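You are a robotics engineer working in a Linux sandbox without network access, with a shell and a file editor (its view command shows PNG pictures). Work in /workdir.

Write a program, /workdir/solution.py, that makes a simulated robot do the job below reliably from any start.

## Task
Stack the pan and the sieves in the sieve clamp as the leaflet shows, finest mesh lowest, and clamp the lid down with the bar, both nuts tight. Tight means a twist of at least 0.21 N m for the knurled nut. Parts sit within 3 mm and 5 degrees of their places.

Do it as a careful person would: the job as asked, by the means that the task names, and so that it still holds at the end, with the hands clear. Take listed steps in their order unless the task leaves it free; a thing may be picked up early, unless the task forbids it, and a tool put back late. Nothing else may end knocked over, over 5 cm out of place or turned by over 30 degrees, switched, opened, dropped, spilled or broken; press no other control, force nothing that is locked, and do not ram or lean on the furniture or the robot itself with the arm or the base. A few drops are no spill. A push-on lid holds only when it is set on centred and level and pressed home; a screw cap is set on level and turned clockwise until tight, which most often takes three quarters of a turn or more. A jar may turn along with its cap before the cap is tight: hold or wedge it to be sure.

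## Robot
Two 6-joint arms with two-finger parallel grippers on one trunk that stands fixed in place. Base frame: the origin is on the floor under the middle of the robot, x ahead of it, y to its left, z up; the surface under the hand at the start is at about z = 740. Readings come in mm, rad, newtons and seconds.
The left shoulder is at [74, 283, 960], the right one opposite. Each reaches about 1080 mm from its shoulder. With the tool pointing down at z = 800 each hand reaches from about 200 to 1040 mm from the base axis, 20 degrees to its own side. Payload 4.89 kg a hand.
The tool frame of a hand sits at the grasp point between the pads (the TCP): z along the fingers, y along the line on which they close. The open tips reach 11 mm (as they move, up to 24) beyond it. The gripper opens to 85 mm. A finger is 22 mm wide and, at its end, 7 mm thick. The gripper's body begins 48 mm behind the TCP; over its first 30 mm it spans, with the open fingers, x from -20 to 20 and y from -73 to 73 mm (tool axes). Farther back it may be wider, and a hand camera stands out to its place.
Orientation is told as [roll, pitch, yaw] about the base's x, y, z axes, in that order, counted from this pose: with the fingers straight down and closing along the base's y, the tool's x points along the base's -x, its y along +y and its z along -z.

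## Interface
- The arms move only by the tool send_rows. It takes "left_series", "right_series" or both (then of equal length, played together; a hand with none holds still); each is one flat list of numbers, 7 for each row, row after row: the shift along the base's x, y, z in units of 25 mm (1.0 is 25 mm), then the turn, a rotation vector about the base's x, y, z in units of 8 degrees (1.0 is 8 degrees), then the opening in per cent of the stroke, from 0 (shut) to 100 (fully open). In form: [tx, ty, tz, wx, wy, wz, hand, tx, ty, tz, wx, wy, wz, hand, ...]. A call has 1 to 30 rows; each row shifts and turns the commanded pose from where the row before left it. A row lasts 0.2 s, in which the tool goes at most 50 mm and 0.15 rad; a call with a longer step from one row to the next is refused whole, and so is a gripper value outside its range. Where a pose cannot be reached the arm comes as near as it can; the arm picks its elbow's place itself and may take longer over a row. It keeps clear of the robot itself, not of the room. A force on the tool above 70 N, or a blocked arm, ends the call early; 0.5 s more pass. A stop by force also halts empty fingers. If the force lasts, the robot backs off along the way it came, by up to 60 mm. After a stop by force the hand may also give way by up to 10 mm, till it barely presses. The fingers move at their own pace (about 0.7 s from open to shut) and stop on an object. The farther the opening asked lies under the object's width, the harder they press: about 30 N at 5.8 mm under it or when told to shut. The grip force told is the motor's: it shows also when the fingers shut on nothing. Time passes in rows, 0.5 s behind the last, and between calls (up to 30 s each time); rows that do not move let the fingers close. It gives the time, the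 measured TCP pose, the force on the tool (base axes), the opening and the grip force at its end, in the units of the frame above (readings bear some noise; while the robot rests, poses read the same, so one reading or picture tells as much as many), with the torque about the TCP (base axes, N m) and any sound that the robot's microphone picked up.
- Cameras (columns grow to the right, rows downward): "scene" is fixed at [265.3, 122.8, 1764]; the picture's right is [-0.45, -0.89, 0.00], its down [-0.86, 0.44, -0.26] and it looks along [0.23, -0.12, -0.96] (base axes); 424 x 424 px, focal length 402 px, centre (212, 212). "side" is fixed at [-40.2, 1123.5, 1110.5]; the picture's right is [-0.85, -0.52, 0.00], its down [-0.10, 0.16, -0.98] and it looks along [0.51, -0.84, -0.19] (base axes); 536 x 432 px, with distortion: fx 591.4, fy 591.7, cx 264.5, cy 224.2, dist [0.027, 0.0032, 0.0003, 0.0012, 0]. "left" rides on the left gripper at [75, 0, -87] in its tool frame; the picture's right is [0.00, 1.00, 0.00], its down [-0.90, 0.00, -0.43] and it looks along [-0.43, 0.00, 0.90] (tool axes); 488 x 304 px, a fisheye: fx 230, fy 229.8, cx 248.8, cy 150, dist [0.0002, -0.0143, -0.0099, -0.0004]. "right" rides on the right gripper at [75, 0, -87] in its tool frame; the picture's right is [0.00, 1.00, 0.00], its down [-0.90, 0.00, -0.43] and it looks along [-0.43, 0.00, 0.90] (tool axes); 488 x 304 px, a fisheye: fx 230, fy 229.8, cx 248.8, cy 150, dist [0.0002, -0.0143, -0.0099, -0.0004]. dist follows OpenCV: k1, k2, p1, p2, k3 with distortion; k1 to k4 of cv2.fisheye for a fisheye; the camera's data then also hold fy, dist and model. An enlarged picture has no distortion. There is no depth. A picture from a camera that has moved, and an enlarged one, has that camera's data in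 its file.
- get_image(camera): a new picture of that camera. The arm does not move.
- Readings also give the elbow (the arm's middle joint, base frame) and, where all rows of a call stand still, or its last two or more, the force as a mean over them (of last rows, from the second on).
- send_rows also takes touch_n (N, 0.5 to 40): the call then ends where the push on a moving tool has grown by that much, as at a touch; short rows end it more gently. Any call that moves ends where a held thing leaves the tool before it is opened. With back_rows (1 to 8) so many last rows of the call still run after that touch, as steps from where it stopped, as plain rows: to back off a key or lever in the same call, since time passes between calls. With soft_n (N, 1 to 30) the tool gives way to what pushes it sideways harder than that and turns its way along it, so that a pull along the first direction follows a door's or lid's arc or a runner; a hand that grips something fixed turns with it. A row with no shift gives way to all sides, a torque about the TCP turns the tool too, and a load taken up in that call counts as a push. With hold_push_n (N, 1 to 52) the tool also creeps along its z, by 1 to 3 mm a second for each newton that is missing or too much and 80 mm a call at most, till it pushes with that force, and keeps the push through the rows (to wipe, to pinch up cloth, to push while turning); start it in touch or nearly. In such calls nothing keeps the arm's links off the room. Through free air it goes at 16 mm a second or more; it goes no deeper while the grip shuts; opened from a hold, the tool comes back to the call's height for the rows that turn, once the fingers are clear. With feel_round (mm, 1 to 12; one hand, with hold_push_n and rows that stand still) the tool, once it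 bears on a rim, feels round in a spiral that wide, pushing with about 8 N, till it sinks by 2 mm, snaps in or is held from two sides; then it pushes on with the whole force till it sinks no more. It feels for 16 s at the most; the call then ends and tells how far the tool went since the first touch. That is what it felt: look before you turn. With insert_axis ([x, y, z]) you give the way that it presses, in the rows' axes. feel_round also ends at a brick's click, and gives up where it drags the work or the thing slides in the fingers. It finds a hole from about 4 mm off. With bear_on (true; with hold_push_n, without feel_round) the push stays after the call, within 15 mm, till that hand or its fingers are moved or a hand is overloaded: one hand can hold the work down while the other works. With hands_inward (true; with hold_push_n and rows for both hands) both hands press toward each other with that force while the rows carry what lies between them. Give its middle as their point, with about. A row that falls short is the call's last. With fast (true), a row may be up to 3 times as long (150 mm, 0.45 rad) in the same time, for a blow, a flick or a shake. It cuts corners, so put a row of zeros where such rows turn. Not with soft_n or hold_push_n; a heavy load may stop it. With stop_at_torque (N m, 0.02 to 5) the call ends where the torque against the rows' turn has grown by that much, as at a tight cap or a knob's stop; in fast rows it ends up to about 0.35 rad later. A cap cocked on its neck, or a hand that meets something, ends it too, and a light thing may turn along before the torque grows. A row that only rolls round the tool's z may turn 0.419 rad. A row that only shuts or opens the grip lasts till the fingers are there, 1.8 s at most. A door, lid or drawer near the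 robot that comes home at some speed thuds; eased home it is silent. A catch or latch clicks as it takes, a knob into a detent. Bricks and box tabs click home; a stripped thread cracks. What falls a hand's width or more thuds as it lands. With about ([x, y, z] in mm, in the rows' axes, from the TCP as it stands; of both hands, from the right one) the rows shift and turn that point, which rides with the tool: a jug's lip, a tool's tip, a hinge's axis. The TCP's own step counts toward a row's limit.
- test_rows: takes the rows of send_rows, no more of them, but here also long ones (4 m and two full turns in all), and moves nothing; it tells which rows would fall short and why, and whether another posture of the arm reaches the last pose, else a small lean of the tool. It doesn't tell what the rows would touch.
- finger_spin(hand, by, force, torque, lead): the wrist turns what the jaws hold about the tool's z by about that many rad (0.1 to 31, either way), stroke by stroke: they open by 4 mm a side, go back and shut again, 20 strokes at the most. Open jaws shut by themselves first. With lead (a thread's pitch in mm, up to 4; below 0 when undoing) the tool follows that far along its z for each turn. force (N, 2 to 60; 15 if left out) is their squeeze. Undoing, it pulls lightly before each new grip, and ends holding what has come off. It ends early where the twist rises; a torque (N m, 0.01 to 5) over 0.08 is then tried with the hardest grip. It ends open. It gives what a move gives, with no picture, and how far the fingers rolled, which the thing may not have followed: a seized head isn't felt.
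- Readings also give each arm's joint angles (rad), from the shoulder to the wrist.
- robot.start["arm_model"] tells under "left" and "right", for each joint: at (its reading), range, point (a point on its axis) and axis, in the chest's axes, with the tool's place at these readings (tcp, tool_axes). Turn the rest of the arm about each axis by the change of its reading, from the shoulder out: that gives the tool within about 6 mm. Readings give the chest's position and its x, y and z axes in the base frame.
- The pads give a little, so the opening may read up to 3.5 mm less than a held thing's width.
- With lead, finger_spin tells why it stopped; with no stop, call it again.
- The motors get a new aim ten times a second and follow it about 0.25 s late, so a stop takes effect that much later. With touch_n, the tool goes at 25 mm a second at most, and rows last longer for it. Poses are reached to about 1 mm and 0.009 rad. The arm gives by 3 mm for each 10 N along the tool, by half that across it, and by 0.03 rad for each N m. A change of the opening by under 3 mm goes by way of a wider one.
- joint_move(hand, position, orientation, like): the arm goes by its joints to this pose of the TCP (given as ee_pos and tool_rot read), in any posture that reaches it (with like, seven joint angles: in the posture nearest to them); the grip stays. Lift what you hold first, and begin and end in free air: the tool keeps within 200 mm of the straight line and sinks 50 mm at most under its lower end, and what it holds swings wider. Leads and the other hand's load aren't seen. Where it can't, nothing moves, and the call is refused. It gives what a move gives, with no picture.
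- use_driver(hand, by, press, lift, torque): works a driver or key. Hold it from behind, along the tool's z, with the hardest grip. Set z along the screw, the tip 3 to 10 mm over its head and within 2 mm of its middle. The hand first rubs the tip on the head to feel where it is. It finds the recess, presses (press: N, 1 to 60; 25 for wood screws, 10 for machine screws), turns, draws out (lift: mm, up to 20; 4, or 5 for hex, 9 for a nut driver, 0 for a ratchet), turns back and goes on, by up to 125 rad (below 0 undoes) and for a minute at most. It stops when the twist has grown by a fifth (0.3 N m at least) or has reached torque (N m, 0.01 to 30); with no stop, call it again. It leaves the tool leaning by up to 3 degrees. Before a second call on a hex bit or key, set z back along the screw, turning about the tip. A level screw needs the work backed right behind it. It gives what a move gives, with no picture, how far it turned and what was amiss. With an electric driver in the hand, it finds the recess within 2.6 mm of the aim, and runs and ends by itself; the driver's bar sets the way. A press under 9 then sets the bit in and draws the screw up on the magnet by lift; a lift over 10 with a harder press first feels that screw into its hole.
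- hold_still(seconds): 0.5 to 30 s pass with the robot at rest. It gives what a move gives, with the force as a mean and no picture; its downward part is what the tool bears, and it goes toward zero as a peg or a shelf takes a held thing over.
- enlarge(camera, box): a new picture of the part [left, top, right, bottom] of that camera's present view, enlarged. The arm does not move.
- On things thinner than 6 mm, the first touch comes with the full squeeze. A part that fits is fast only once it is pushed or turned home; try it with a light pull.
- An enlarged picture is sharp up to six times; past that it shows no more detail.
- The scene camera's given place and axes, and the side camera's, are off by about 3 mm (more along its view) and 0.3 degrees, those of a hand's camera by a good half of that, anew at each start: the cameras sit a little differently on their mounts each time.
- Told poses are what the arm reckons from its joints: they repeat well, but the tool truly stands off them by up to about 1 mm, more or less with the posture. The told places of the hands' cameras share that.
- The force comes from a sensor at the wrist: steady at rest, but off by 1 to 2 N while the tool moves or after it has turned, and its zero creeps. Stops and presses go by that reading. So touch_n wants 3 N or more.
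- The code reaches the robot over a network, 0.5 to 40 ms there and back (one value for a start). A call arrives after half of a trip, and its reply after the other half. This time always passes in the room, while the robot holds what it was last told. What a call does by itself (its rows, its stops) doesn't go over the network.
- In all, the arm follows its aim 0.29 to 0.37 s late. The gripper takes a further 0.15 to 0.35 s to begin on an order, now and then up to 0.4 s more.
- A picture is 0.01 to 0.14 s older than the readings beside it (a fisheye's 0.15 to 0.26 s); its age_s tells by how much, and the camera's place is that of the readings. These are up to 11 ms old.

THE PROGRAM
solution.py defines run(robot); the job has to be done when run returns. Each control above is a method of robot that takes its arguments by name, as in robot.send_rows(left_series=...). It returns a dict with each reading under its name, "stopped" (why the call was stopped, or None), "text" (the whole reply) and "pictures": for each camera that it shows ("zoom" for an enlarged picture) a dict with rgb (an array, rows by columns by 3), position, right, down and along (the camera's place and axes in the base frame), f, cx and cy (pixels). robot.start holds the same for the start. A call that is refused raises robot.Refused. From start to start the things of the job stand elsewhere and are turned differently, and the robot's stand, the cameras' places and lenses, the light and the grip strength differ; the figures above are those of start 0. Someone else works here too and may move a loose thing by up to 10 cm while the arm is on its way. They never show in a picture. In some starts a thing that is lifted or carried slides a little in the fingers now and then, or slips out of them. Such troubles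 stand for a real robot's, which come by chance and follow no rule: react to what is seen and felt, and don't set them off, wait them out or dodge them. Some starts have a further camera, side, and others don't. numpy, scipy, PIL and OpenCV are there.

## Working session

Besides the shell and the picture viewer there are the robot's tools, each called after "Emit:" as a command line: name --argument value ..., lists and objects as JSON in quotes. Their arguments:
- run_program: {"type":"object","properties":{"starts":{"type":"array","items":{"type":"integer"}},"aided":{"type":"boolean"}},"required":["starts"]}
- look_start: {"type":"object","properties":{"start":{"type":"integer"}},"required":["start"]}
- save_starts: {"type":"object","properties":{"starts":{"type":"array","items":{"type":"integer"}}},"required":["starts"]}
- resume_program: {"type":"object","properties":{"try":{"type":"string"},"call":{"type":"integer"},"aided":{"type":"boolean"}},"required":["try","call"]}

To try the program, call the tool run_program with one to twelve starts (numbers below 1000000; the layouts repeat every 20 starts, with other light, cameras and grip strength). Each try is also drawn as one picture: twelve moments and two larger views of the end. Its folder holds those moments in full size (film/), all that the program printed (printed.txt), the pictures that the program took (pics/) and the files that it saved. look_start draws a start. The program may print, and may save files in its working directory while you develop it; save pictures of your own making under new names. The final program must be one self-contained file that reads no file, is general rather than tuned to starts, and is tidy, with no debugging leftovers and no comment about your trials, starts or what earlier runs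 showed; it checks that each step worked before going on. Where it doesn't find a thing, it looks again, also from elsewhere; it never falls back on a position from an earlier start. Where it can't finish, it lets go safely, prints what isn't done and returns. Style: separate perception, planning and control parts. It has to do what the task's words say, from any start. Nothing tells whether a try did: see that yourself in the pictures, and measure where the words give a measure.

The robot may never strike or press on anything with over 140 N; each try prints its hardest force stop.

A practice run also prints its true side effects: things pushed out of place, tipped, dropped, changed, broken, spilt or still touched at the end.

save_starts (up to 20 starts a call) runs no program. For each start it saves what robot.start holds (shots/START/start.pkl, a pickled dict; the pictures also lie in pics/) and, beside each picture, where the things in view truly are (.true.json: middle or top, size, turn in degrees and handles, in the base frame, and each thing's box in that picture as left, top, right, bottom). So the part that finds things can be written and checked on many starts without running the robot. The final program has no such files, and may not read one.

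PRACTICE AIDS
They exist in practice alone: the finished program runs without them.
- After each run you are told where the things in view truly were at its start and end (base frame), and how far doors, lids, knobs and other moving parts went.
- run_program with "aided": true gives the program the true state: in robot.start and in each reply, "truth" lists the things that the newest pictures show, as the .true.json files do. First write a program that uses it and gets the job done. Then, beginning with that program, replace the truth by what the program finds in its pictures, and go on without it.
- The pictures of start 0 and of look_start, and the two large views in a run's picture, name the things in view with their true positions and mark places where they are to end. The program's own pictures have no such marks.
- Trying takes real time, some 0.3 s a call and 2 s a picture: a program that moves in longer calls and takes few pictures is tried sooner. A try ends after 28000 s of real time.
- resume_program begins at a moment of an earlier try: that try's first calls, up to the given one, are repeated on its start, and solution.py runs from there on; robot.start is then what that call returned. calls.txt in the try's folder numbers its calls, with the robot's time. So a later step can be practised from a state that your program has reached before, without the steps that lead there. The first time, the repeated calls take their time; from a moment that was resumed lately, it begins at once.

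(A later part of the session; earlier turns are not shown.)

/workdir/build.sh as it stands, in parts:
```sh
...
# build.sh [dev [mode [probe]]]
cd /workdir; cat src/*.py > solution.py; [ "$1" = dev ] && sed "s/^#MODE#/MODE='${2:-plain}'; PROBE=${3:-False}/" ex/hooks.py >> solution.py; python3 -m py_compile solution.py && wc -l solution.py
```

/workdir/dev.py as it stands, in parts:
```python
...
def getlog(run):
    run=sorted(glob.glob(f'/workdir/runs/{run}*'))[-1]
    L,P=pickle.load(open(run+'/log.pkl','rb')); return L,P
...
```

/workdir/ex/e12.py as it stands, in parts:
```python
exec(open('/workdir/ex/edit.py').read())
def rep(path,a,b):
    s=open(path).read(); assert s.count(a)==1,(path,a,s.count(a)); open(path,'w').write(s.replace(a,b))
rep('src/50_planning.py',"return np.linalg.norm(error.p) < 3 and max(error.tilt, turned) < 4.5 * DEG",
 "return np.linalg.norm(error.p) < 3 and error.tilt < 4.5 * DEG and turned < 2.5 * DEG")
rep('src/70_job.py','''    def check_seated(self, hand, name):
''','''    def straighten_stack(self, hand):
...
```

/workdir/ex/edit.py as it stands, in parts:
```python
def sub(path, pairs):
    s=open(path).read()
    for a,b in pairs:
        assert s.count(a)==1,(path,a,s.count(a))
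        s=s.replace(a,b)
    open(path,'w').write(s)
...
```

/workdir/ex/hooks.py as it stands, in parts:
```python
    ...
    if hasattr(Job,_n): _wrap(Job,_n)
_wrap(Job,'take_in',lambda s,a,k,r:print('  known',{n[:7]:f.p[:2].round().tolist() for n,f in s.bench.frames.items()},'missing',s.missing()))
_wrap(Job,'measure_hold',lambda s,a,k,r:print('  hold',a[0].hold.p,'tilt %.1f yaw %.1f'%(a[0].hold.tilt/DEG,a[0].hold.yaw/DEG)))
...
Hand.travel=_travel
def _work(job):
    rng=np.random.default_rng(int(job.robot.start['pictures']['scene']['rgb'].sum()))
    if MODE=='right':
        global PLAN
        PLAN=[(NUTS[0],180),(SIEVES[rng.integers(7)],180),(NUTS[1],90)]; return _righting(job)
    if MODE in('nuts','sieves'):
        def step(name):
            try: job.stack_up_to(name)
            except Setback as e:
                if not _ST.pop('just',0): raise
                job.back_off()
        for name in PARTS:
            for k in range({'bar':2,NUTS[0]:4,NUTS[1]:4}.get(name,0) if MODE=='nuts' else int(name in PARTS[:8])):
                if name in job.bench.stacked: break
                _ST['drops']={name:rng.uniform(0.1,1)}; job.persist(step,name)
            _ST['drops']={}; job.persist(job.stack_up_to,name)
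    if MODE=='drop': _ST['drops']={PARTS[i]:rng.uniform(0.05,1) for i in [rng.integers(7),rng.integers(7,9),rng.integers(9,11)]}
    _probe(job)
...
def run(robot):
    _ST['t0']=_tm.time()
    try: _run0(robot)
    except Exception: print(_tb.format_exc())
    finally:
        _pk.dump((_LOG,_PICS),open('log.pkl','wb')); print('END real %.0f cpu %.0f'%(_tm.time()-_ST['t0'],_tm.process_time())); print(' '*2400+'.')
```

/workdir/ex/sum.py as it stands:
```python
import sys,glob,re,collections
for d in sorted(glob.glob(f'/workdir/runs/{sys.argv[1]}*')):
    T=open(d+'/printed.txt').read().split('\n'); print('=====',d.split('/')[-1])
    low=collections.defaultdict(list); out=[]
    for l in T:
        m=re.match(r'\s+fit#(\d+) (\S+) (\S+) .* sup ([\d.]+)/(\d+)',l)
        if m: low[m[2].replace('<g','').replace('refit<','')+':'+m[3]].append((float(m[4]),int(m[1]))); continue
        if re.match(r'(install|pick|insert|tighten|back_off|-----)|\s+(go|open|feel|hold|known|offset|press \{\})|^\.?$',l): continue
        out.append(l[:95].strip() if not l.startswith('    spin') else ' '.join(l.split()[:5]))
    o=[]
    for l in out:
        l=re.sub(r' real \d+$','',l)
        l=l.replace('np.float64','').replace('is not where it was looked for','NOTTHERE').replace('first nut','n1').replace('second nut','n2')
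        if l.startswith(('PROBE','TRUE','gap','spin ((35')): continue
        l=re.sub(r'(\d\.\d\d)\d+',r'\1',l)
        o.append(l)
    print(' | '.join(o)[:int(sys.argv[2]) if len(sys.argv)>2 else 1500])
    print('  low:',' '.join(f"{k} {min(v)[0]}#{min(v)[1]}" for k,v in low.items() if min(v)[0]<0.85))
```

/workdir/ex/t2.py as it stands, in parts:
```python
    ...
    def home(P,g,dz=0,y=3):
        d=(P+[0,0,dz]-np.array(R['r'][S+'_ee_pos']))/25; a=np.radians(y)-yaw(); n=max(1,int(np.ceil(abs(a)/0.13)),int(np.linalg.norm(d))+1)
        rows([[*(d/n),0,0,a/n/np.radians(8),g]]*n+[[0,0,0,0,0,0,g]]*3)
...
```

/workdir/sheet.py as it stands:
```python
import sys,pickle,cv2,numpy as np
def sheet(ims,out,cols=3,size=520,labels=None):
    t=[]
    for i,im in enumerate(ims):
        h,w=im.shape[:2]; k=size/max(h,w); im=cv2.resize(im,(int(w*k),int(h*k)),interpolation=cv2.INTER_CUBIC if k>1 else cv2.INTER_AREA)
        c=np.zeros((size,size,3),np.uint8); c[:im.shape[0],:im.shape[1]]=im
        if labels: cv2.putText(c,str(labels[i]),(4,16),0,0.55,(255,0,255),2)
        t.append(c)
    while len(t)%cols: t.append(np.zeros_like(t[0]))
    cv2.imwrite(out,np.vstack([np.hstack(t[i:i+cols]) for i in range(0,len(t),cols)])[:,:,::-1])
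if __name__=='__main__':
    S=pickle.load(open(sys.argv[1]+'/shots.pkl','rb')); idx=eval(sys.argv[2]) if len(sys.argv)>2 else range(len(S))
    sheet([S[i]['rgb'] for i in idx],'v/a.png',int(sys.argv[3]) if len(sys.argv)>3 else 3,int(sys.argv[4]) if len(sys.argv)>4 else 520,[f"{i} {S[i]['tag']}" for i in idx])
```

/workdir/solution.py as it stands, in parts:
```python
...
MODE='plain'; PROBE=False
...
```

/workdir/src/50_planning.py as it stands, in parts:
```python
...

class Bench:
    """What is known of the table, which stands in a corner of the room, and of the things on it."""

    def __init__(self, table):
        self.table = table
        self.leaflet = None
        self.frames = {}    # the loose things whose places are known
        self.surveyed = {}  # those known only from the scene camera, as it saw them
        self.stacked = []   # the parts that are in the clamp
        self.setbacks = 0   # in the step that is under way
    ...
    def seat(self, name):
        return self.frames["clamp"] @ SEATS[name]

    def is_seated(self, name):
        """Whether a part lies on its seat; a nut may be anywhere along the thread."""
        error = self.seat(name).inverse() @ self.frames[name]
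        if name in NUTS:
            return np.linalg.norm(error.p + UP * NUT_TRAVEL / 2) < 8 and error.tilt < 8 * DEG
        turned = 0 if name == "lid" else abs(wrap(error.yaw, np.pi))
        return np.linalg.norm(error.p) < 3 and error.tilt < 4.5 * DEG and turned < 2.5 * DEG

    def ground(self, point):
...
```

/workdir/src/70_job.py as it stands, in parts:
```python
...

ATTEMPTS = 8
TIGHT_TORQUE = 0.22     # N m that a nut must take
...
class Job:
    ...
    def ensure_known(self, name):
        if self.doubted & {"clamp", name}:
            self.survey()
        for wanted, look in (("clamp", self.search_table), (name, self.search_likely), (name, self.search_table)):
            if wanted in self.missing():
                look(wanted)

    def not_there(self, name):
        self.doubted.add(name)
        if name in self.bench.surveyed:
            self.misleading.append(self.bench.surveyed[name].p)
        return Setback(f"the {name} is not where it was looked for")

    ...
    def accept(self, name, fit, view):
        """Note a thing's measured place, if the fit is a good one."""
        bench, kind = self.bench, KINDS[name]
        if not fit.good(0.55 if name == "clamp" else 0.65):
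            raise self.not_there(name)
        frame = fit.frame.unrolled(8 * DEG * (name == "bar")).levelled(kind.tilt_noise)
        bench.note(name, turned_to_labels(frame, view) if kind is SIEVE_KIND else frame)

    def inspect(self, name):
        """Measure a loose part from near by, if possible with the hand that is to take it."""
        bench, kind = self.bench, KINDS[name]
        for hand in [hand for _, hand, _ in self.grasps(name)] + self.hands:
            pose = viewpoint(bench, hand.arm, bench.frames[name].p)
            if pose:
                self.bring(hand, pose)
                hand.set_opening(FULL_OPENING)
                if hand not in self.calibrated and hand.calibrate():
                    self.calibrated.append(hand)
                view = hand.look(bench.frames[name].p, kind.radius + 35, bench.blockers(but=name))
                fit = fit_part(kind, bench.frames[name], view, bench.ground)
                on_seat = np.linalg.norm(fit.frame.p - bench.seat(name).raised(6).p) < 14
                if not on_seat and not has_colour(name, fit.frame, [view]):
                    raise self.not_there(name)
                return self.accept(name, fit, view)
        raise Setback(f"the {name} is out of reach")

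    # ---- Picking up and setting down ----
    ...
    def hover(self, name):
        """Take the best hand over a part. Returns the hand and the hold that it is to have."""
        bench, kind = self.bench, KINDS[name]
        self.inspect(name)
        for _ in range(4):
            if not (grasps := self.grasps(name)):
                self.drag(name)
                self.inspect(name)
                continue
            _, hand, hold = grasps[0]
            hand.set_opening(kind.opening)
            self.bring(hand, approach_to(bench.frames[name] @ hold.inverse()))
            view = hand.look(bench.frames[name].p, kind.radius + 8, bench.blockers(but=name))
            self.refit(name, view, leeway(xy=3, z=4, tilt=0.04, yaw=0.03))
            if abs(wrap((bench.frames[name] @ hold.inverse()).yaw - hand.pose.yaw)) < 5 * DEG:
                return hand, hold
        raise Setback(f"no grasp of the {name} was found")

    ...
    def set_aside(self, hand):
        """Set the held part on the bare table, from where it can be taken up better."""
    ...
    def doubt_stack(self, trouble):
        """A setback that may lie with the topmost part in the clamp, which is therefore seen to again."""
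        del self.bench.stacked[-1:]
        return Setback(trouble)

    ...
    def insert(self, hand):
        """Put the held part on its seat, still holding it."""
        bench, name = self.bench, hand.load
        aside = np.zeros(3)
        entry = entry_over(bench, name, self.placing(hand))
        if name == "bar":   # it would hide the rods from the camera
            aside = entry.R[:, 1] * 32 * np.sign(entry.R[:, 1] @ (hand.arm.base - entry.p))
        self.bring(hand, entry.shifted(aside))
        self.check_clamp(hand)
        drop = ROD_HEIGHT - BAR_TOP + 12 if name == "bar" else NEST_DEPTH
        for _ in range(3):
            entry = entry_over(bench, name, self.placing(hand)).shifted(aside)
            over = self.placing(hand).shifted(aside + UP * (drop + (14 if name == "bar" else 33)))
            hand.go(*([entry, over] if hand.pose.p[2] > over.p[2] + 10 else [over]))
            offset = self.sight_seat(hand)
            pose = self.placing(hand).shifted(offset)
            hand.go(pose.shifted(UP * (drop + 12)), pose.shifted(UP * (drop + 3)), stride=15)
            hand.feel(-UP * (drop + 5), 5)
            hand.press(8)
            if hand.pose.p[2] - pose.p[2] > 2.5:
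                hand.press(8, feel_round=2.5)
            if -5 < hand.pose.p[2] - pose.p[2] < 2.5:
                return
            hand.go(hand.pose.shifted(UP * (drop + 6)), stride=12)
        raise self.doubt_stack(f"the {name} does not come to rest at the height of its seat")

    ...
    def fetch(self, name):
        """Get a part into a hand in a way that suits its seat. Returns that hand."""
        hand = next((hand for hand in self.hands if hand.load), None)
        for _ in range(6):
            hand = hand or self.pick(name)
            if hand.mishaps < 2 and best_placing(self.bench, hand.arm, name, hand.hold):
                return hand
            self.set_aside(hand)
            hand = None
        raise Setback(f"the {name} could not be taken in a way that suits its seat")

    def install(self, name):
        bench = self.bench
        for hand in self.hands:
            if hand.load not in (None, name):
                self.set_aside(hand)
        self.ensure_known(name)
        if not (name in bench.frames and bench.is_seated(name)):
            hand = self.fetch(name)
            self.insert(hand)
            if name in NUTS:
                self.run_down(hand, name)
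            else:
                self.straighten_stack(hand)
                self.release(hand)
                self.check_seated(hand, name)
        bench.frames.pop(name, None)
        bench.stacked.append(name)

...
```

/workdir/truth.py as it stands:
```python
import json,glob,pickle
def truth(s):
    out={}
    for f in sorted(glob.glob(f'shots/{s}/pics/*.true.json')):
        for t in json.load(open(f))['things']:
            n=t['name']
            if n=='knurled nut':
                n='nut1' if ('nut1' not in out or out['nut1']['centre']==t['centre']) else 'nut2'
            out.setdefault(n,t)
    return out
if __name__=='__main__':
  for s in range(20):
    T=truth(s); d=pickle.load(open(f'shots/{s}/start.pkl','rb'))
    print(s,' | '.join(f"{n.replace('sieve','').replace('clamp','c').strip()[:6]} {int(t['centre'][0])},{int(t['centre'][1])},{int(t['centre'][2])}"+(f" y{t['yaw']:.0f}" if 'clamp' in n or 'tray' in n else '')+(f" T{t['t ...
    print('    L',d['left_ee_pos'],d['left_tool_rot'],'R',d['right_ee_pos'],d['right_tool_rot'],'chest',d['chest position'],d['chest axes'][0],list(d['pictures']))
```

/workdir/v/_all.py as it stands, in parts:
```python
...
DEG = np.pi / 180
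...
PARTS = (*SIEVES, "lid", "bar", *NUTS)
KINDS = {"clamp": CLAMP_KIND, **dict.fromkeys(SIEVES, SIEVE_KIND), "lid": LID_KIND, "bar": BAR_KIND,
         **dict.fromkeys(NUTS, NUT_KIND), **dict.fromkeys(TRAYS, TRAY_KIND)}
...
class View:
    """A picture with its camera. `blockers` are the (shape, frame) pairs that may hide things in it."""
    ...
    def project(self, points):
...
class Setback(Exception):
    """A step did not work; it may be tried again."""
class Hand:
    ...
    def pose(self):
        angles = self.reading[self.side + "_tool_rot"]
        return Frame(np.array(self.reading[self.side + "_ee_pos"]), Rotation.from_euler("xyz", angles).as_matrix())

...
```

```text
truly, at the start (base frame, mm): sieve clamp middle [775.0, -102.0, 843.0], turned 109.0 degrees; sieve pan middle [518.0, -319.0, 754.0], turned 71.0 degrees; purple sieve middle [760.0, 229.0, 758.0], turned -176.0 degrees; blue sieve middle [637.0, 226.0, 758.0], turned -90.0 degrees; green sieve middle [853.0, -324.0, 758.0], turned -90.0 degrees; yellow sieve middle [555.0, -70.0, 754.0], turned -54.0 degrees; orange sieve middle [1030.0, 231.0, 754.0], turned -84.0 degrees; red sieve middle [741.0, 124.0, 758.0], turned 4.0 degrees; sieve lid middle [447.0, 65.0, 757.0], turned 76.0 degrees; clamp bar middle [732.0, -237.0, 746.0], turned 2.0 degrees; knurled nut middle [679.0, -336.0, 752.0], turned 40.0 degrees; knurled nut middle [870.0, -407.0, 752.0], turned 74.0 degrees; sieve clamp tray middle [745.0, -380.0, 746.0], turned -90.0 degrees; sieve tray middle [745.0, 170.0, 745.0], turned -90.0 degrees; sieve stack leaflet middle [1032.0, -119.0, 873.0], turned -90.0 degrees
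truly, at the end (base frame, mm): sieve clamp middle [775.0, -102.0, 843.0], turned 109.0 degrees; sieve pan middle [775.0, -102.0, 772.0], turned 108.0 degrees; purple sieve middle [776.0, -101.0, 794.0], turned 109.0 degrees; blue sieve middle [775.0, -101.0, 816.0], turned -71.0 degrees; green sieve middle [776.0, -101.0, 838.0], turned -70.0 degrees; yellow sieve middle [776.0, -102.0, 860.0], turned -70.0 degrees; orange sieve middle [775.0, -102.0, 882.0], turned -71.0 degrees; red sieve middle [775.0, -101.0, 904.0], turned -71.0 degrees; sieve lid middle [774.0, -101.0, 929.0], turned 51.0 degrees; clamp bar middle [775.0, -101.0, 927.0], turned -71.0 degrees; knurled nut middle [795.0, -160.0, 941.0], turned 73.0 degrees; knurled nut middle [755.0, -43.0, 941.0], turned 17.0 degrees
w 90 tilt 0.3 F[1.7, 1.5, 1.0] w 39.6 t 1085.5   err [-0.4  0.7 -1.7]
Done.
END real 1917 cpu 133
                                                                                                                                                                                                                                                                                                                                                                                                                                                                                                                                                                                                                                                                                                                                                                                                                                                                                                                                                                                                                                                                                                                                                                                                                                                                                                                                                                                                                                                                                                                                                         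                                                                                                                                                                                                                                                                                                                                                                                                                                                                                                                                                                                                                                                                                                                                                                                                                                                                                                                                       .

start 263: the program ran to its end; ended at 987 s after 317 calls; force stops 0; side effects: none; picture: runs/035_start263/film.png
truly, at the start (base frame, mm): sieve clamp middle [704.0, 49.0, 843.0], turned -164.0 degrees; sieve pan middle [697.0, -255.0, 758.0], turned 73.0 degrees; purple sieve middle [438.0, 180.0, 754.0], turned -126.0 degrees; blue sieve middle [587.0, 326.0, 758.0], turned -90.0 degrees; green sieve middle [447.0, -217.0, 754.0], turned -69.0 degrees; yellow sieve middle [655.0, 217.0, 758.0], turned 144.0 degrees; orange sieve middle [803.0, 326.0, 758.0], turned -90.0 degrees; red sieve middle [514.0, 24.0, 754.0], turned 21.0 degrees; sieve lid middle [695.0, 326.0, 761.0], turned -90.0 degrees; clamp bar middle [561.0, -380.0, 755.0], turned -1.0 degrees; knurled nut middle [544.0, -146.0, 750.0], turned -147.0 degrees; knurled nut middle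 [653.0, -120.0, 748.0], turned 27.0 degrees; sieve tray middle [695.0, 270.0, 745.0], turned -90.0 degrees; sieve clamp tray middle [695.0, -280.0, 746.0], turned -90.0 degrees
truly, at the end (base frame, mm): sieve clamp middle [704.0, 49.0, 843.0], turned -164.0 degrees; sieve pan middle [703.0, 49.0, 772.0], turned 15.0 degrees; purple sieve middle [703.0, 49.0, 794.0], turned -164.0 degrees; blue sieve middle [703.0, 49.0, 816.0], turned -165.0 degrees; green sieve middle [703.0, 49.0, 838.0], turned 14.0 degrees; yellow sieve middle [703.0, 49.0, 860.0], turned -164.0 degrees; orange sieve middle [704.0, 48.0, 882.0], turned 16.0 degrees; red sieve middle [704.0, 48.0, 904.0], turned 15.0 degrees; sieve lid middle [704.0, 48.0, 929.0], turned -123.0 degrees; clamp bar middle [704.0, 49.0, 927.0], turned 16.0 degrees; knurled nut middle [644.0, 32.0, 941.0], turned 88.0 degrees; knurled nut middle [763.0, 65.0, 941.0], turned -6.0 degrees
90 tilt 0.0 F[-0.4, -0.1, -0.4] w 40.0 t 986.7   err [ 0.5 -0.3  0.6]
Done.
END real 1748 cpu 117
                                                                                                                                                                                                                                                                                                                                                                                                                                                                                                                                                                                                                                                                                                                                                                                                                                                                                                                                                                                                                                                                                                                                                                                                                                                                                                                                                                                             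                                                                                                                                                                                                                                                                                                                                                                                                                                                                                                                                                                                                                                                                                                                                                                                                                                                                                                                                                                                                                                                                                                   .
```

```bash
cd /workdir; cp -r src v/src_035; awk '/install first nut/{f=1} f' runs/035_start261/printed.txt | cut -c1-230 | head -90
```

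```text
(no output)
```

View /workdir/runs/035_start261/film.png

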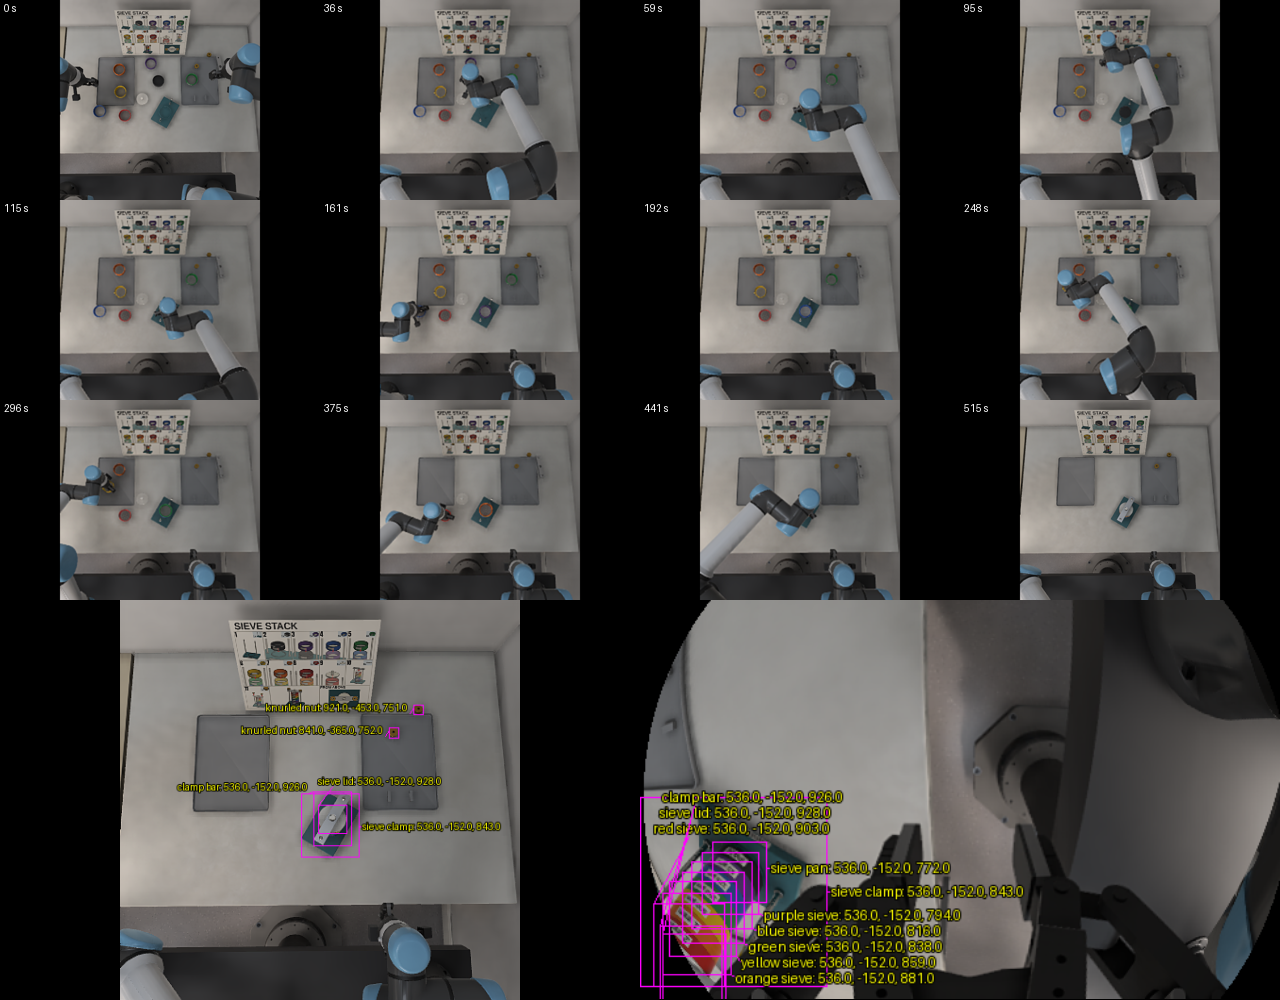

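```bash
cd /workdir; awk '/install bar/{f=1} f' runs/035_start261/printed.txt | cut -c1-200 | head -70; echo; python3 ex/sum.py 035 | grep -v "low:" | sed -E 's/(DRIFT|SEATED|twist|spin)[^|]*\| //g' | cut -c1-500
```

```text
install bar real 730
pick bar real 730
    go 3 l [249.9 498.8 899.7] yaw -90 tilt 0.3 F[0.7, 0.0, 0.8] w 36.3 t 447.5   err [-0.1 -1.2 -0.3]
    go 3 r [ 773.7 -501.5  854.1] yaw -17 tilt 0.2 F[-1.3, 0.1, 0.2] w 85.0 t 452.9   err [-0.5  0.4  0.1]
    open 85.0 r [ 773.7 -501.5  854.1] yaw -17 tilt 0.2 F[-1.3, 0.1, 0.2] w 85.0 t 452.9  
  fit#70 inspect BAR p[ 837.3 -522.2  757.1] d[-3.8  0.6  3.1] tilt 12.7 yaw 10.0 sup 0.87/232 4.8s
    open 40 r [ 773.7 -501.5  854.2] yaw -17 tilt 0.2 F[-1.0, 0.4, 0.4] w 40.6 t 457.1  
    go 3 r [ 847.2 -534.   818.9] yaw 11 tilt 14.4 F[0.0, -0.2, 0.2] w 40.6 t 460.6   err [-0.3  0.1 -0. ]
  fit#71 refit<hover BAR p[ 837.6 -521.9  758. ] d[0.3 0.3 0.9] tilt 12.7 yaw 9.9 sup 0.88/172 0.9s
    go 1 r [ 847.3 -530.9  808.8] yaw 11 tilt 15.0 F[-0.6, -0.3, 0.1] w 40.6 t 462.6   err [0.4 0.8 0.2]
    feel r [ 840.8 -526.2  774.9] yaw 11 tilt 15.0 F[0.1, 0.2, 0.2] w 40.6 t 465.2  
    open 0 r [ 840.8 -526.2  775. ] yaw 11 tilt 15.0 F[0.0, -0.2, 1.1] w 30.0 t 466.5  
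    go 1 r [ 840.8 -526.4  819.2] yaw 11 tilt 15.0 F[0.0, 0.5, -1.0] w 30.0 t 468.7   err [ 0.  -0.2 -0.8]
  fit#72 measure_hold<g BAR p[  0.1  -0.2 -19.4] d[ 0.2 -0.2 -2.1] tilt 12.2 yaw 0.1 sup 0.92/132 0.2s
  hold [  0.1  -0.2 -19.4] tilt 12.2 yaw 0.1
insert right real 759
    go 3 r [ 523.3 -181.5  990.9] yaw -31 tilt 12.2 F[-0.2, 1.4, -0.8] w 30.0 t 474.7   err [-0.1  0.1 -0.1]
  fit#73 refit<check_clamp CLAMP+ p[ 535.7 -152.3  758. ] d[-0.4 -0.1  0. ] tilt 0.0 yaw -30.4 sup 0.96/70 0.3s
  fit#74 sight<check_clamp ROD_TIP p[ 482.5 -120.6  946. ] d[0.3 0.3 0. ] tilt 0.0 yaw -30.4 sup 0.97/90 0.1s
    go 1 r [ 523.3 -181.6  990.9] yaw -31 tilt 12.2 F[-0.3, 1.3, -0.9] w 30.0 t 476.9   err [ 0.  -0.3 -0.1]
  fit#75 measure_hold<g BAR p[  0.1  -0.  -18.2] d[-0.   0.2  1.1] tilt 10.8 yaw -0.1 sup 0.95/133 0.2s
  hold [  0.1  -0.  -18.2] tilt 10.8 yaw -0.1
  fit#76 sight<sight_seat ROD_TIP p[ 482.4 -120.6  946. ] d[-0.  -0.1  0. ] tilt 0.0 yaw -30.4 sup 0.72/90 0.1s
  offset [-0.  -0.1  0. ]
    go 2 r [ 538.9 -153.3  978.6] yaw -30 tilt 11.0 F[-0.3, 1.0, -0.7] w 30.0 t 479.7   err [ 0.   0.4 -0.3]
    feel r [ 539.3 -153.6  950.2] yaw -30 tilt 11.0 F[0.4, -0.3, -1.1] w 30.0 t 482.2 stopped in row 9 (right hand): the force on the tool changed by as muc 
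    press {} r [ 539.4 -153.7  949.7] yaw -30 tilt 10.6 F[-0.5, -0.2, 7.0] w 30.0 t 483.8   
  DRIFT bar [ 0.6 -0.1 -1.2] -> [ 0.6 -0.1 -1.2]
    open 40 r [ 539.3 -153.7  949.6] yaw -30 tilt 10.5 F[0.2, -0.8, -0.3] w 41.0 t 485.5  
    go 1 r [ 545.4 -157.2  990.7] yaw -30 tilt 11.2 F[-0.1, 0.2, -0.3] w 41.0 t 487.7   err [-1.1  0.7 -3.9]
  fit#77 refit<check_seated BAR p[ 535.9 -151.8  930. ] d[-0.1  0.1 -3. ] tilt 1.6 yaw -30.6 sup 0.90/172 0.3s
  SEATED bar False [-0.1  0.1 -3. ] turn -0.2
bar: the bar sits askew
back_off real 802
    go 1 r [ 545.6 -157.3 1015.4] yaw -30 tilt 11.2 F[-0.2, 0.1, -0.6] w 41.0 t 490.0   err [ 0.2 -0.1 -0.3]
install bar real 803
  SEATED bar False [-0.1  0.1 -3. ] turn -0.2
pick bar real 803
    go 3 r [ 250.3 -287.   899.8] yaw 90 tilt 0.1 F[2.2, -2.0, -1.3] w 41.0 t 496.1   err [ 0.3 -1.  -0.2]
    go 3 l [ 466.  -152.8 1030.8] yaw 0 tilt 0.2 F[-0.7, -2.4, 0.2] w 36.3 t 502.3   err [ 0.1 -0.7  0.8]
    open 85.0 l [ 466.  -152.9 1030.8] yaw 0 tilt 0.2 F[-0.9, -2.5, 0.3] w 85.0 t 504.2  
  fit#78 inspect BAR p[ 537.2 -152.1  930.5] d[ 1.3 -0.3  0.5] tilt 0.0 yaw -30.6 sup 0.98/164 1.4s
drag bar real 814
bar: the bar can be neither grasped nor slid as it lies
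back_off real 814
    go 1 l [ 465.8 -152.8 1055.4] yaw 0 tilt 0.2 F[-1.0, -1.9, 0.0] w 85.0 t 507.5   err [-0.2  0.1 -0.4]
install bar real 816
survey real 816
    go 3 l [249.7 500.6 899.8] yaw -90 tilt 0.3 F[0.0, 0.1, 0.8] w 85.0 t 513.7   err [-0.3  0.6 -0.2]
  fit#79 find_leaflet<survey LEAFLET p[928.1 -74.6 742.3] d[ 3.1 25.4  0.3] tilt 60.0 yaw 0.1 sup 0.95/338 0.5s
  known {'clamp': [536.0, -152.0], 'bar': [1126.0, 253.0], 'first n': [843.0, -358.0], 'second ': [748.0, -372.0], 'first t': [746.0, 172.0]} missing []
pick bar real 840
bar: the bar is out of reach
back_off real 840
install bar real 840
pick bar real 840
bar: the bar is out of reach
back_off real 841
install bar real 841
pick bar real 841
bar: the bar is out of reach
back_off real 841
install bar real 841
pick bar real 841
bar: the bar is out of reach
back_off real 841
install bar real 841
pick bar real 841
bar: the bar is out of reach
back_off real 841

===== 035_start222
survey | set_aside left | purple sieve: the purple sieve NOTTHERE | survey | set_aside left | drag bar | bar: the bar left the fingers | survey | drag bar | 
===== 035_start245
survey | purple sieve: the purple sieve NOTTHERE | survey | orange sieve: the orange sieve cannot be put in as it is held | set_aside left | twist 0.22 True [(0.31, -0.3, 
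===== 035_start254
survey | twist 0.4 True [(
===== 035_start255
survey | twist 0
===== 035_start256
survey | pan: the pan NOTTHERE | survey | twist 0.22 True [(0.22, -0.24, 1, 36.
===== 035_start257
survey | orange sieve: the orange sieve NOTTHERE | survey | spin ((-1.46),) None 
===== 035_start258
survey | twist 0.4 True [(0.38
===== 035_start259
survey | blue sieve: the blue sieve NOTTHERE | survey | twist 0.4 True [(0.41, -0.
===== 035_start260
survey | purple sieve: the purple sieve NOTTHERE | survey | twist 0.22 True [(
===== 035_start261
survey | yellow sieve: the yellow sieve NOTTHERE | survey | bar: the bar sits askew | drag bar | bar: the bar can be neither grasped nor slid as it lies | survey | bar: the bar is out of reach | bar: the bar is out of reach | bar: the bar is out of reach | bar: the bar is out of reach | bar: the bar is out of reach | bar: the bar is out of reach | Not done: the bar is not in the clamp; the n1 is not in the clamp; the n2 is not | END real 842 cpu 159 | 
===== 035_start262
survey | set_aside left | set_aside left | drag bar | twist 0.22 True [(0.23, -0.14, 1, 
===== 035_start263
survey | twist 0.22 True 
```

```bash
cd /workdir; grep -h "known" runs/035_start261/printed.txt | cut -c1-520; grep -h "calibrate" runs/035_start261/printed.txt | cut -c1-150; grep -h "SEATED" runs/035*/printed.txt | awk '{print $NF}' | sort -n | uniq -c | tr '\n' ';'; echo; grep -h "DRIFT" runs/035*/printed.txt | grep -v bar | python3 -c "
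import sys,re,numpy as np
A=np.array([[np.hypot(*np.array(x.split(),float)[:2]) for x in re.findall(r'\[(.*?)\]',l)] for l in sys.stdin]); m=np.abs(A[:,0]-A[:,1])>0
print(len(A),m.sum(),A[m].round(1).tolist())"; grep -h "  gap" runs/03[35]*/printed.txt | awk '{print $2}' | sort -n | awk '{a[NR]=$1} END{print a[1],a[int(NR*.05)],a[int(NR/2)],a[int(NR*.95)],a[NR]}'; grep -n "" runs/035_start261/calls.txt | tail -32 | head -14
```

```text
  known {'clamp': [538.0, -147.0], 'pan': [741.0, -104.0], 'purple ': [862.0, -55.0], 'blue si': [544.0, 269.0], 'green s': [751.0, -321.0], 'yellow ': [670.0, 141.0], 'orange ': [819.0, 153.0], 'red sie': [518.0, 107.0], 'lid': [625.0, 1.0], 'bar': [842.0, -518.0], 'first n': [843.0, -358.0], 'second ': [746.0, 172.0], 'first t': [748.0, -371.0]} missing []
  known {'clamp': [536.0, -152.0], 'yellow ': [705.0, 220.0], 'orange ': [819.0, 153.0], 'red sie': [518.0, 107.0], 'lid': [625.0, 1.0], 'bar': [842.0, -518.0], 'first n': [843.0, -358.0], 'second ': [746.0, 172.0], 'first t': [748.0, -374.0]} missing []
  known {'clamp': [536.0, -152.0], 'bar': [1126.0, 253.0], 'first n': [843.0, -358.0], 'second ': [748.0, -372.0], 'first t': [746.0, 172.0]} missing []
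  fit#0 calibrate<__init__ OPEN_FINGERS p[ 647.8  247.  1031.5] d[-0.8 -2.1  3.3] tilt 0.1 yaw 0.0 sup 1.00/230 0.2s
  fit#1 calibrate<__init__ OPEN_FINGERS p[ 667.5 -417.  1066.6] d[-0.1  0.4 -0.7] tilt 0.1 yaw -0.0 sup 0.99/230 0.2s
      2 -2.0;      8 -1.0;      5 -0.2;      5 -0.1;     28 -0.0;     33 0.0;      4 0.1;      2 0.2;      1 0.4;     20 1.0;      1 2.0;
96 19 [[1.2, 0.1], [1.4, 0.1], [0.9, 0.3], [1.4, 0.4], [1.0, 0.5], [1.0, 0.5], [0.9, 0.3], [0.9, 0.5], [1.3, 0.7], [1.2, 0.2], [0.9, 0.7], [1.3, 0.2], [1.5, 0.7], [1.1, 0.3], [1.1, 0.6], [0.8, 0.5], [0.8, 0.4], [0.9, 0.4], [1.1, 0.7]]
-1.9 -1.3 -0.3 0.8 1.7
193:193 462.6 s send_rows
194:194 465.2 s send_rows
195:195 466.5 s send_rows
196:196 468.7 s send_rows
197:197 468.8 s enlarge
198:198 474.7 s send_rows
199:199 474.8 s enlarge
200:200 476.9 s send_rows
201:201 476.9 s enlarge
202:202 479.7 s send_rows
203:203 482.2 s send_rows
204:204 483.8 s send_rows
205:205 485.5 s send_rows
206:206 487.7 s send_rows
```

```bash
cd /workdir; cat > ex/q5.py <<'E'
exec(open('/workdir/dev.py').read())
L,P=getlog('035_start261')
tiles=[View(p) for p in P[-9:]]
ims=[]
for pt in ([748,-372,759],[921,-453,759],[843,-360,759],[1126,253,754]):
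    v=max(tiles,key=lambda v:-np.abs(v.project(np.array([pt],float))[0]-212).max()); u=v.project(np.array([pt],float))[0].astype(int)
    im=cv2.copyMakeBorder(v.rgb,70,70,70,70,cv2.BORDER_CONSTANT); ims.append(im[u[1]:u[1]+140,u[0]:u[0]+140].copy())
sheet(ims,'v/a.png',4,350)
E
python3 ex/q5.py
```

```text
(no output)
```

View /workdir/v/a.png

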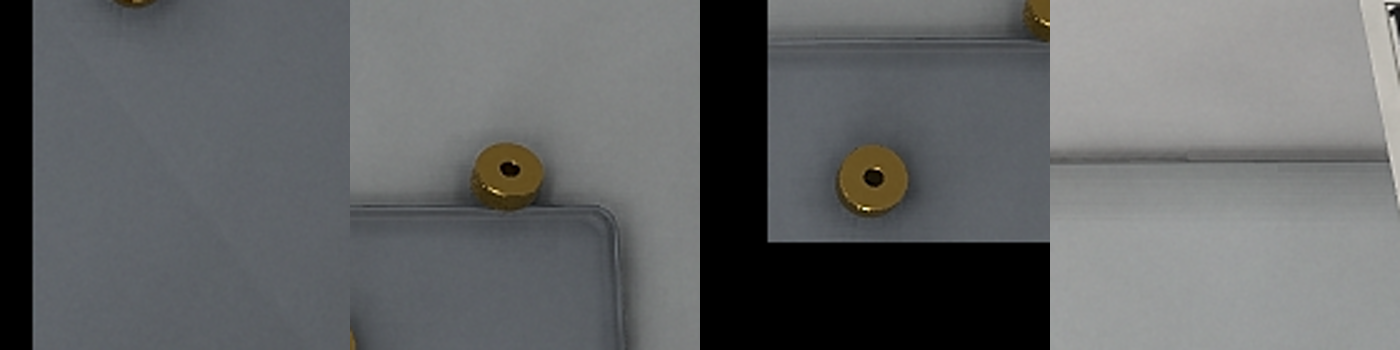

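```bash
cd /workdir; cat > ex/e13.py <<'E'
exec(open('/workdir/ex/edit.py').read())
sub('src/50_planning.py',[
('''        return np.linalg.norm(error.p) < 3 and error.tilt < 4.5 * DEG and turned < 2.5 * DEG
''','''        return (np.linalg.norm(error.p[:2]) < 3 and is_down(error.p[2])
                and error.tilt < 4.5 * DEG and turned < 2.5 * DEG)
'''),
('''class Bench:
''','''def is_down(height):
    """Whether a part that is measured this far over its seat has gone home."""
    return -5 < height < 2.5


class Bench:
''')])
sub('src/70_job.py',[
("ATTEMPTS = 8","ATTEMPTS = 10"),
('''    def not_there(self, name):
        self.doubted.add(name)
''','''    def not_there(self, name, trouble="is not where it was looked for"):
        """A setback after which a thing is sought anew, elsewhere than where the scene camera showed it."""
        self.doubted.add(name)
'''),
('''Setback(f"the {name} is not where it was looked for")''','''Setback(f"the {name} {trouble}")'''),
('''                return self.accept(name, fit, view)
        raise Setback(f"the {name} is out of reach")
''','''                return self.accept(name, fit, view)
        raise self.not_there(name, "seems to be out of reach")
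'''),
('''        """Take the best hand over a part. Returns the hand and the hold that it is to have."""
        bench, kind = self.bench, KINDS[name]
        self.inspect(name)
''','''        """Take the best hand over an inspected part. Returns the hand and the hold that it is to have."""
        bench, kind = self.bench, KINDS[name]
'''),
('''        del self.bench.stacked[-1:]
''','''        if self.bench.stacked:
            name = self.bench.stacked.pop()
            self.bench.frames[name] = self.bench.seat(name)
'''),
('''            if hand.pose.p[2] - pose.p[2] > 2.5:
''','''            if not is_down(hand.pose.p[2] - pose.p[2]):
'''),
('''            if -5 < hand.pose.p[2] - pose.p[2] < 2.5:
''','''            if is_down(hand.pose.p[2] - pose.p[2]):
'''),
('''            self.set_aside(hand)
            hand = None
''','''            self.set_aside(hand)
            self.inspect(name)
            hand = None
'''),
('''        self.ensure_known(name)
        if not (name in bench.frames and bench.is_seated(name)):
''','''        self.ensure_known(name)
        held = any(hand.load for hand in self.hands)
        if not held:
            self.inspect(name)
        if held or not bench.is_seated(name):
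'''),
])
E
python3 ex/e13.py; sed -n '/def insert/,/def straighten/p' src/70_job.py; grep -h "    feel" runs/03[35]*/printed.txt | wc -l; grep -c "feel_round" runs/03[135]*/printed.txt | grep -v ":0"
```

```text
    def insert(self, hand):
        """Put the held part on its seat, still holding it."""
        bench, name = self.bench, hand.load
        aside = np.zeros(3)
        entry = entry_over(bench, name, self.placing(hand))
        if name == "bar":   # it would hide the rods from the camera
            aside = entry.R[:, 1] * 32 * np.sign(entry.R[:, 1] @ (hand.arm.base - entry.p))
        self.bring(hand, entry.shifted(aside))
        self.check_clamp(hand)
        drop = ROD_HEIGHT - BAR_TOP + 12 if name == "bar" else NEST_DEPTH
        for _ in range(3):
            entry = entry_over(bench, name, self.placing(hand)).shifted(aside)
            over = self.placing(hand).shifted(aside + UP * (drop + (14 if name == "bar" else 33)))
            hand.go(*([entry, over] if hand.pose.p[2] > over.p[2] + 10 else [over]))
            offset = self.sight_seat(hand)
            pose = self.placing(hand).shifted(offset)
            hand.go(pose.shifted(UP * (drop + 12)), pose.shifted(UP * (drop + 3)), stride=15)
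            hand.feel(-UP * (drop + 5), 5)
            hand.press(8)
            if not is_down(hand.pose.p[2] - pose.p[2]):
                hand.press(8, feel_round=2.5)
            if is_down(hand.pose.p[2] - pose.p[2]):
                return
            hand.go(hand.pose.shifted(UP * (drop + 6)), stride=12)
        raise self.doubt_stack(f"the {name} does not come to rest at the height of its seat")

    def straighten_stack(self, hand):
639
```

```bash
cd /workdir; cat > ex/e14.py <<'E'
exec(open('/workdir/ex/edit.py').read())
sub('src/50_planning.py',[
('''def is_down(height):
    """Whether a part that is measured this far over its seat has gone home."""
    return -5 < height < 2.5


''','''LOWEST_SEATED, HIGHEST_SEATED = -5.0, 2.5   # how far over its seat a part that has gone home may be measured


'''),
("and is_down(error.p[2])","and LOWEST_SEATED < error.p[2] < HIGHEST_SEATED")])
sub('src/70_job.py',[
("if not is_down(hand.pose.p[2] - pose.p[2]):","if hand.pose.p[2] - pose.p[2] > HIGHEST_SEATED:"),
("if is_down(hand.pose.p[2] - pose.p[2]):","if LOWEST_SEATED < hand.pose.p[2] - pose.p[2] < HIGHEST_SEATED:")])
sub('ex/hooks.py',[("{n[:7]:f.p","{n[:8]:f.p"),
("def _work(job):\n","""def _doubts(job,rng):
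    # false alarms only: makes the checks fail although nothing is amiss
    blind={PARTS[i] for i in (rng.integers(1,7),rng.integers(7,9),rng.integers(9,11))}
    askew={PARTS[rng.integers(7)]:2,PARTS[rng.integers(7)]:1,'lid':int(rng.integers(1,3)),'bar':int(rng.integers(1,3))}
    print('PLAN',blind,askew)
    ss=Job.sight_seat; iss=Bench.is_seated
    def sight_seat(self,hand):
        if hand.load in blind: blind.discard(hand.load); raise self.doubt_stack('INJECTED blind '+hand.load)
        return ss(self,hand)
    def is_seated(self,name):
        r=iss(self,name)
        if r and askew.get(name): askew[name]-=1; print('INJECTED askew',name); return False
        return r
    Job.sight_seat=sight_seat; Bench.is_seated=is_seated
def _work(job):
"""),
("    if MODE=='right':\n","    if MODE=='doubt': _doubts(job,rng)\n    if MODE=='right':\n"),
("print(' '*2400+'.')","print(' '*1900+'.')")])
E
python3 ex/e14.py; ./build.sh dev doubt
```

```text
1969 solution.py
```

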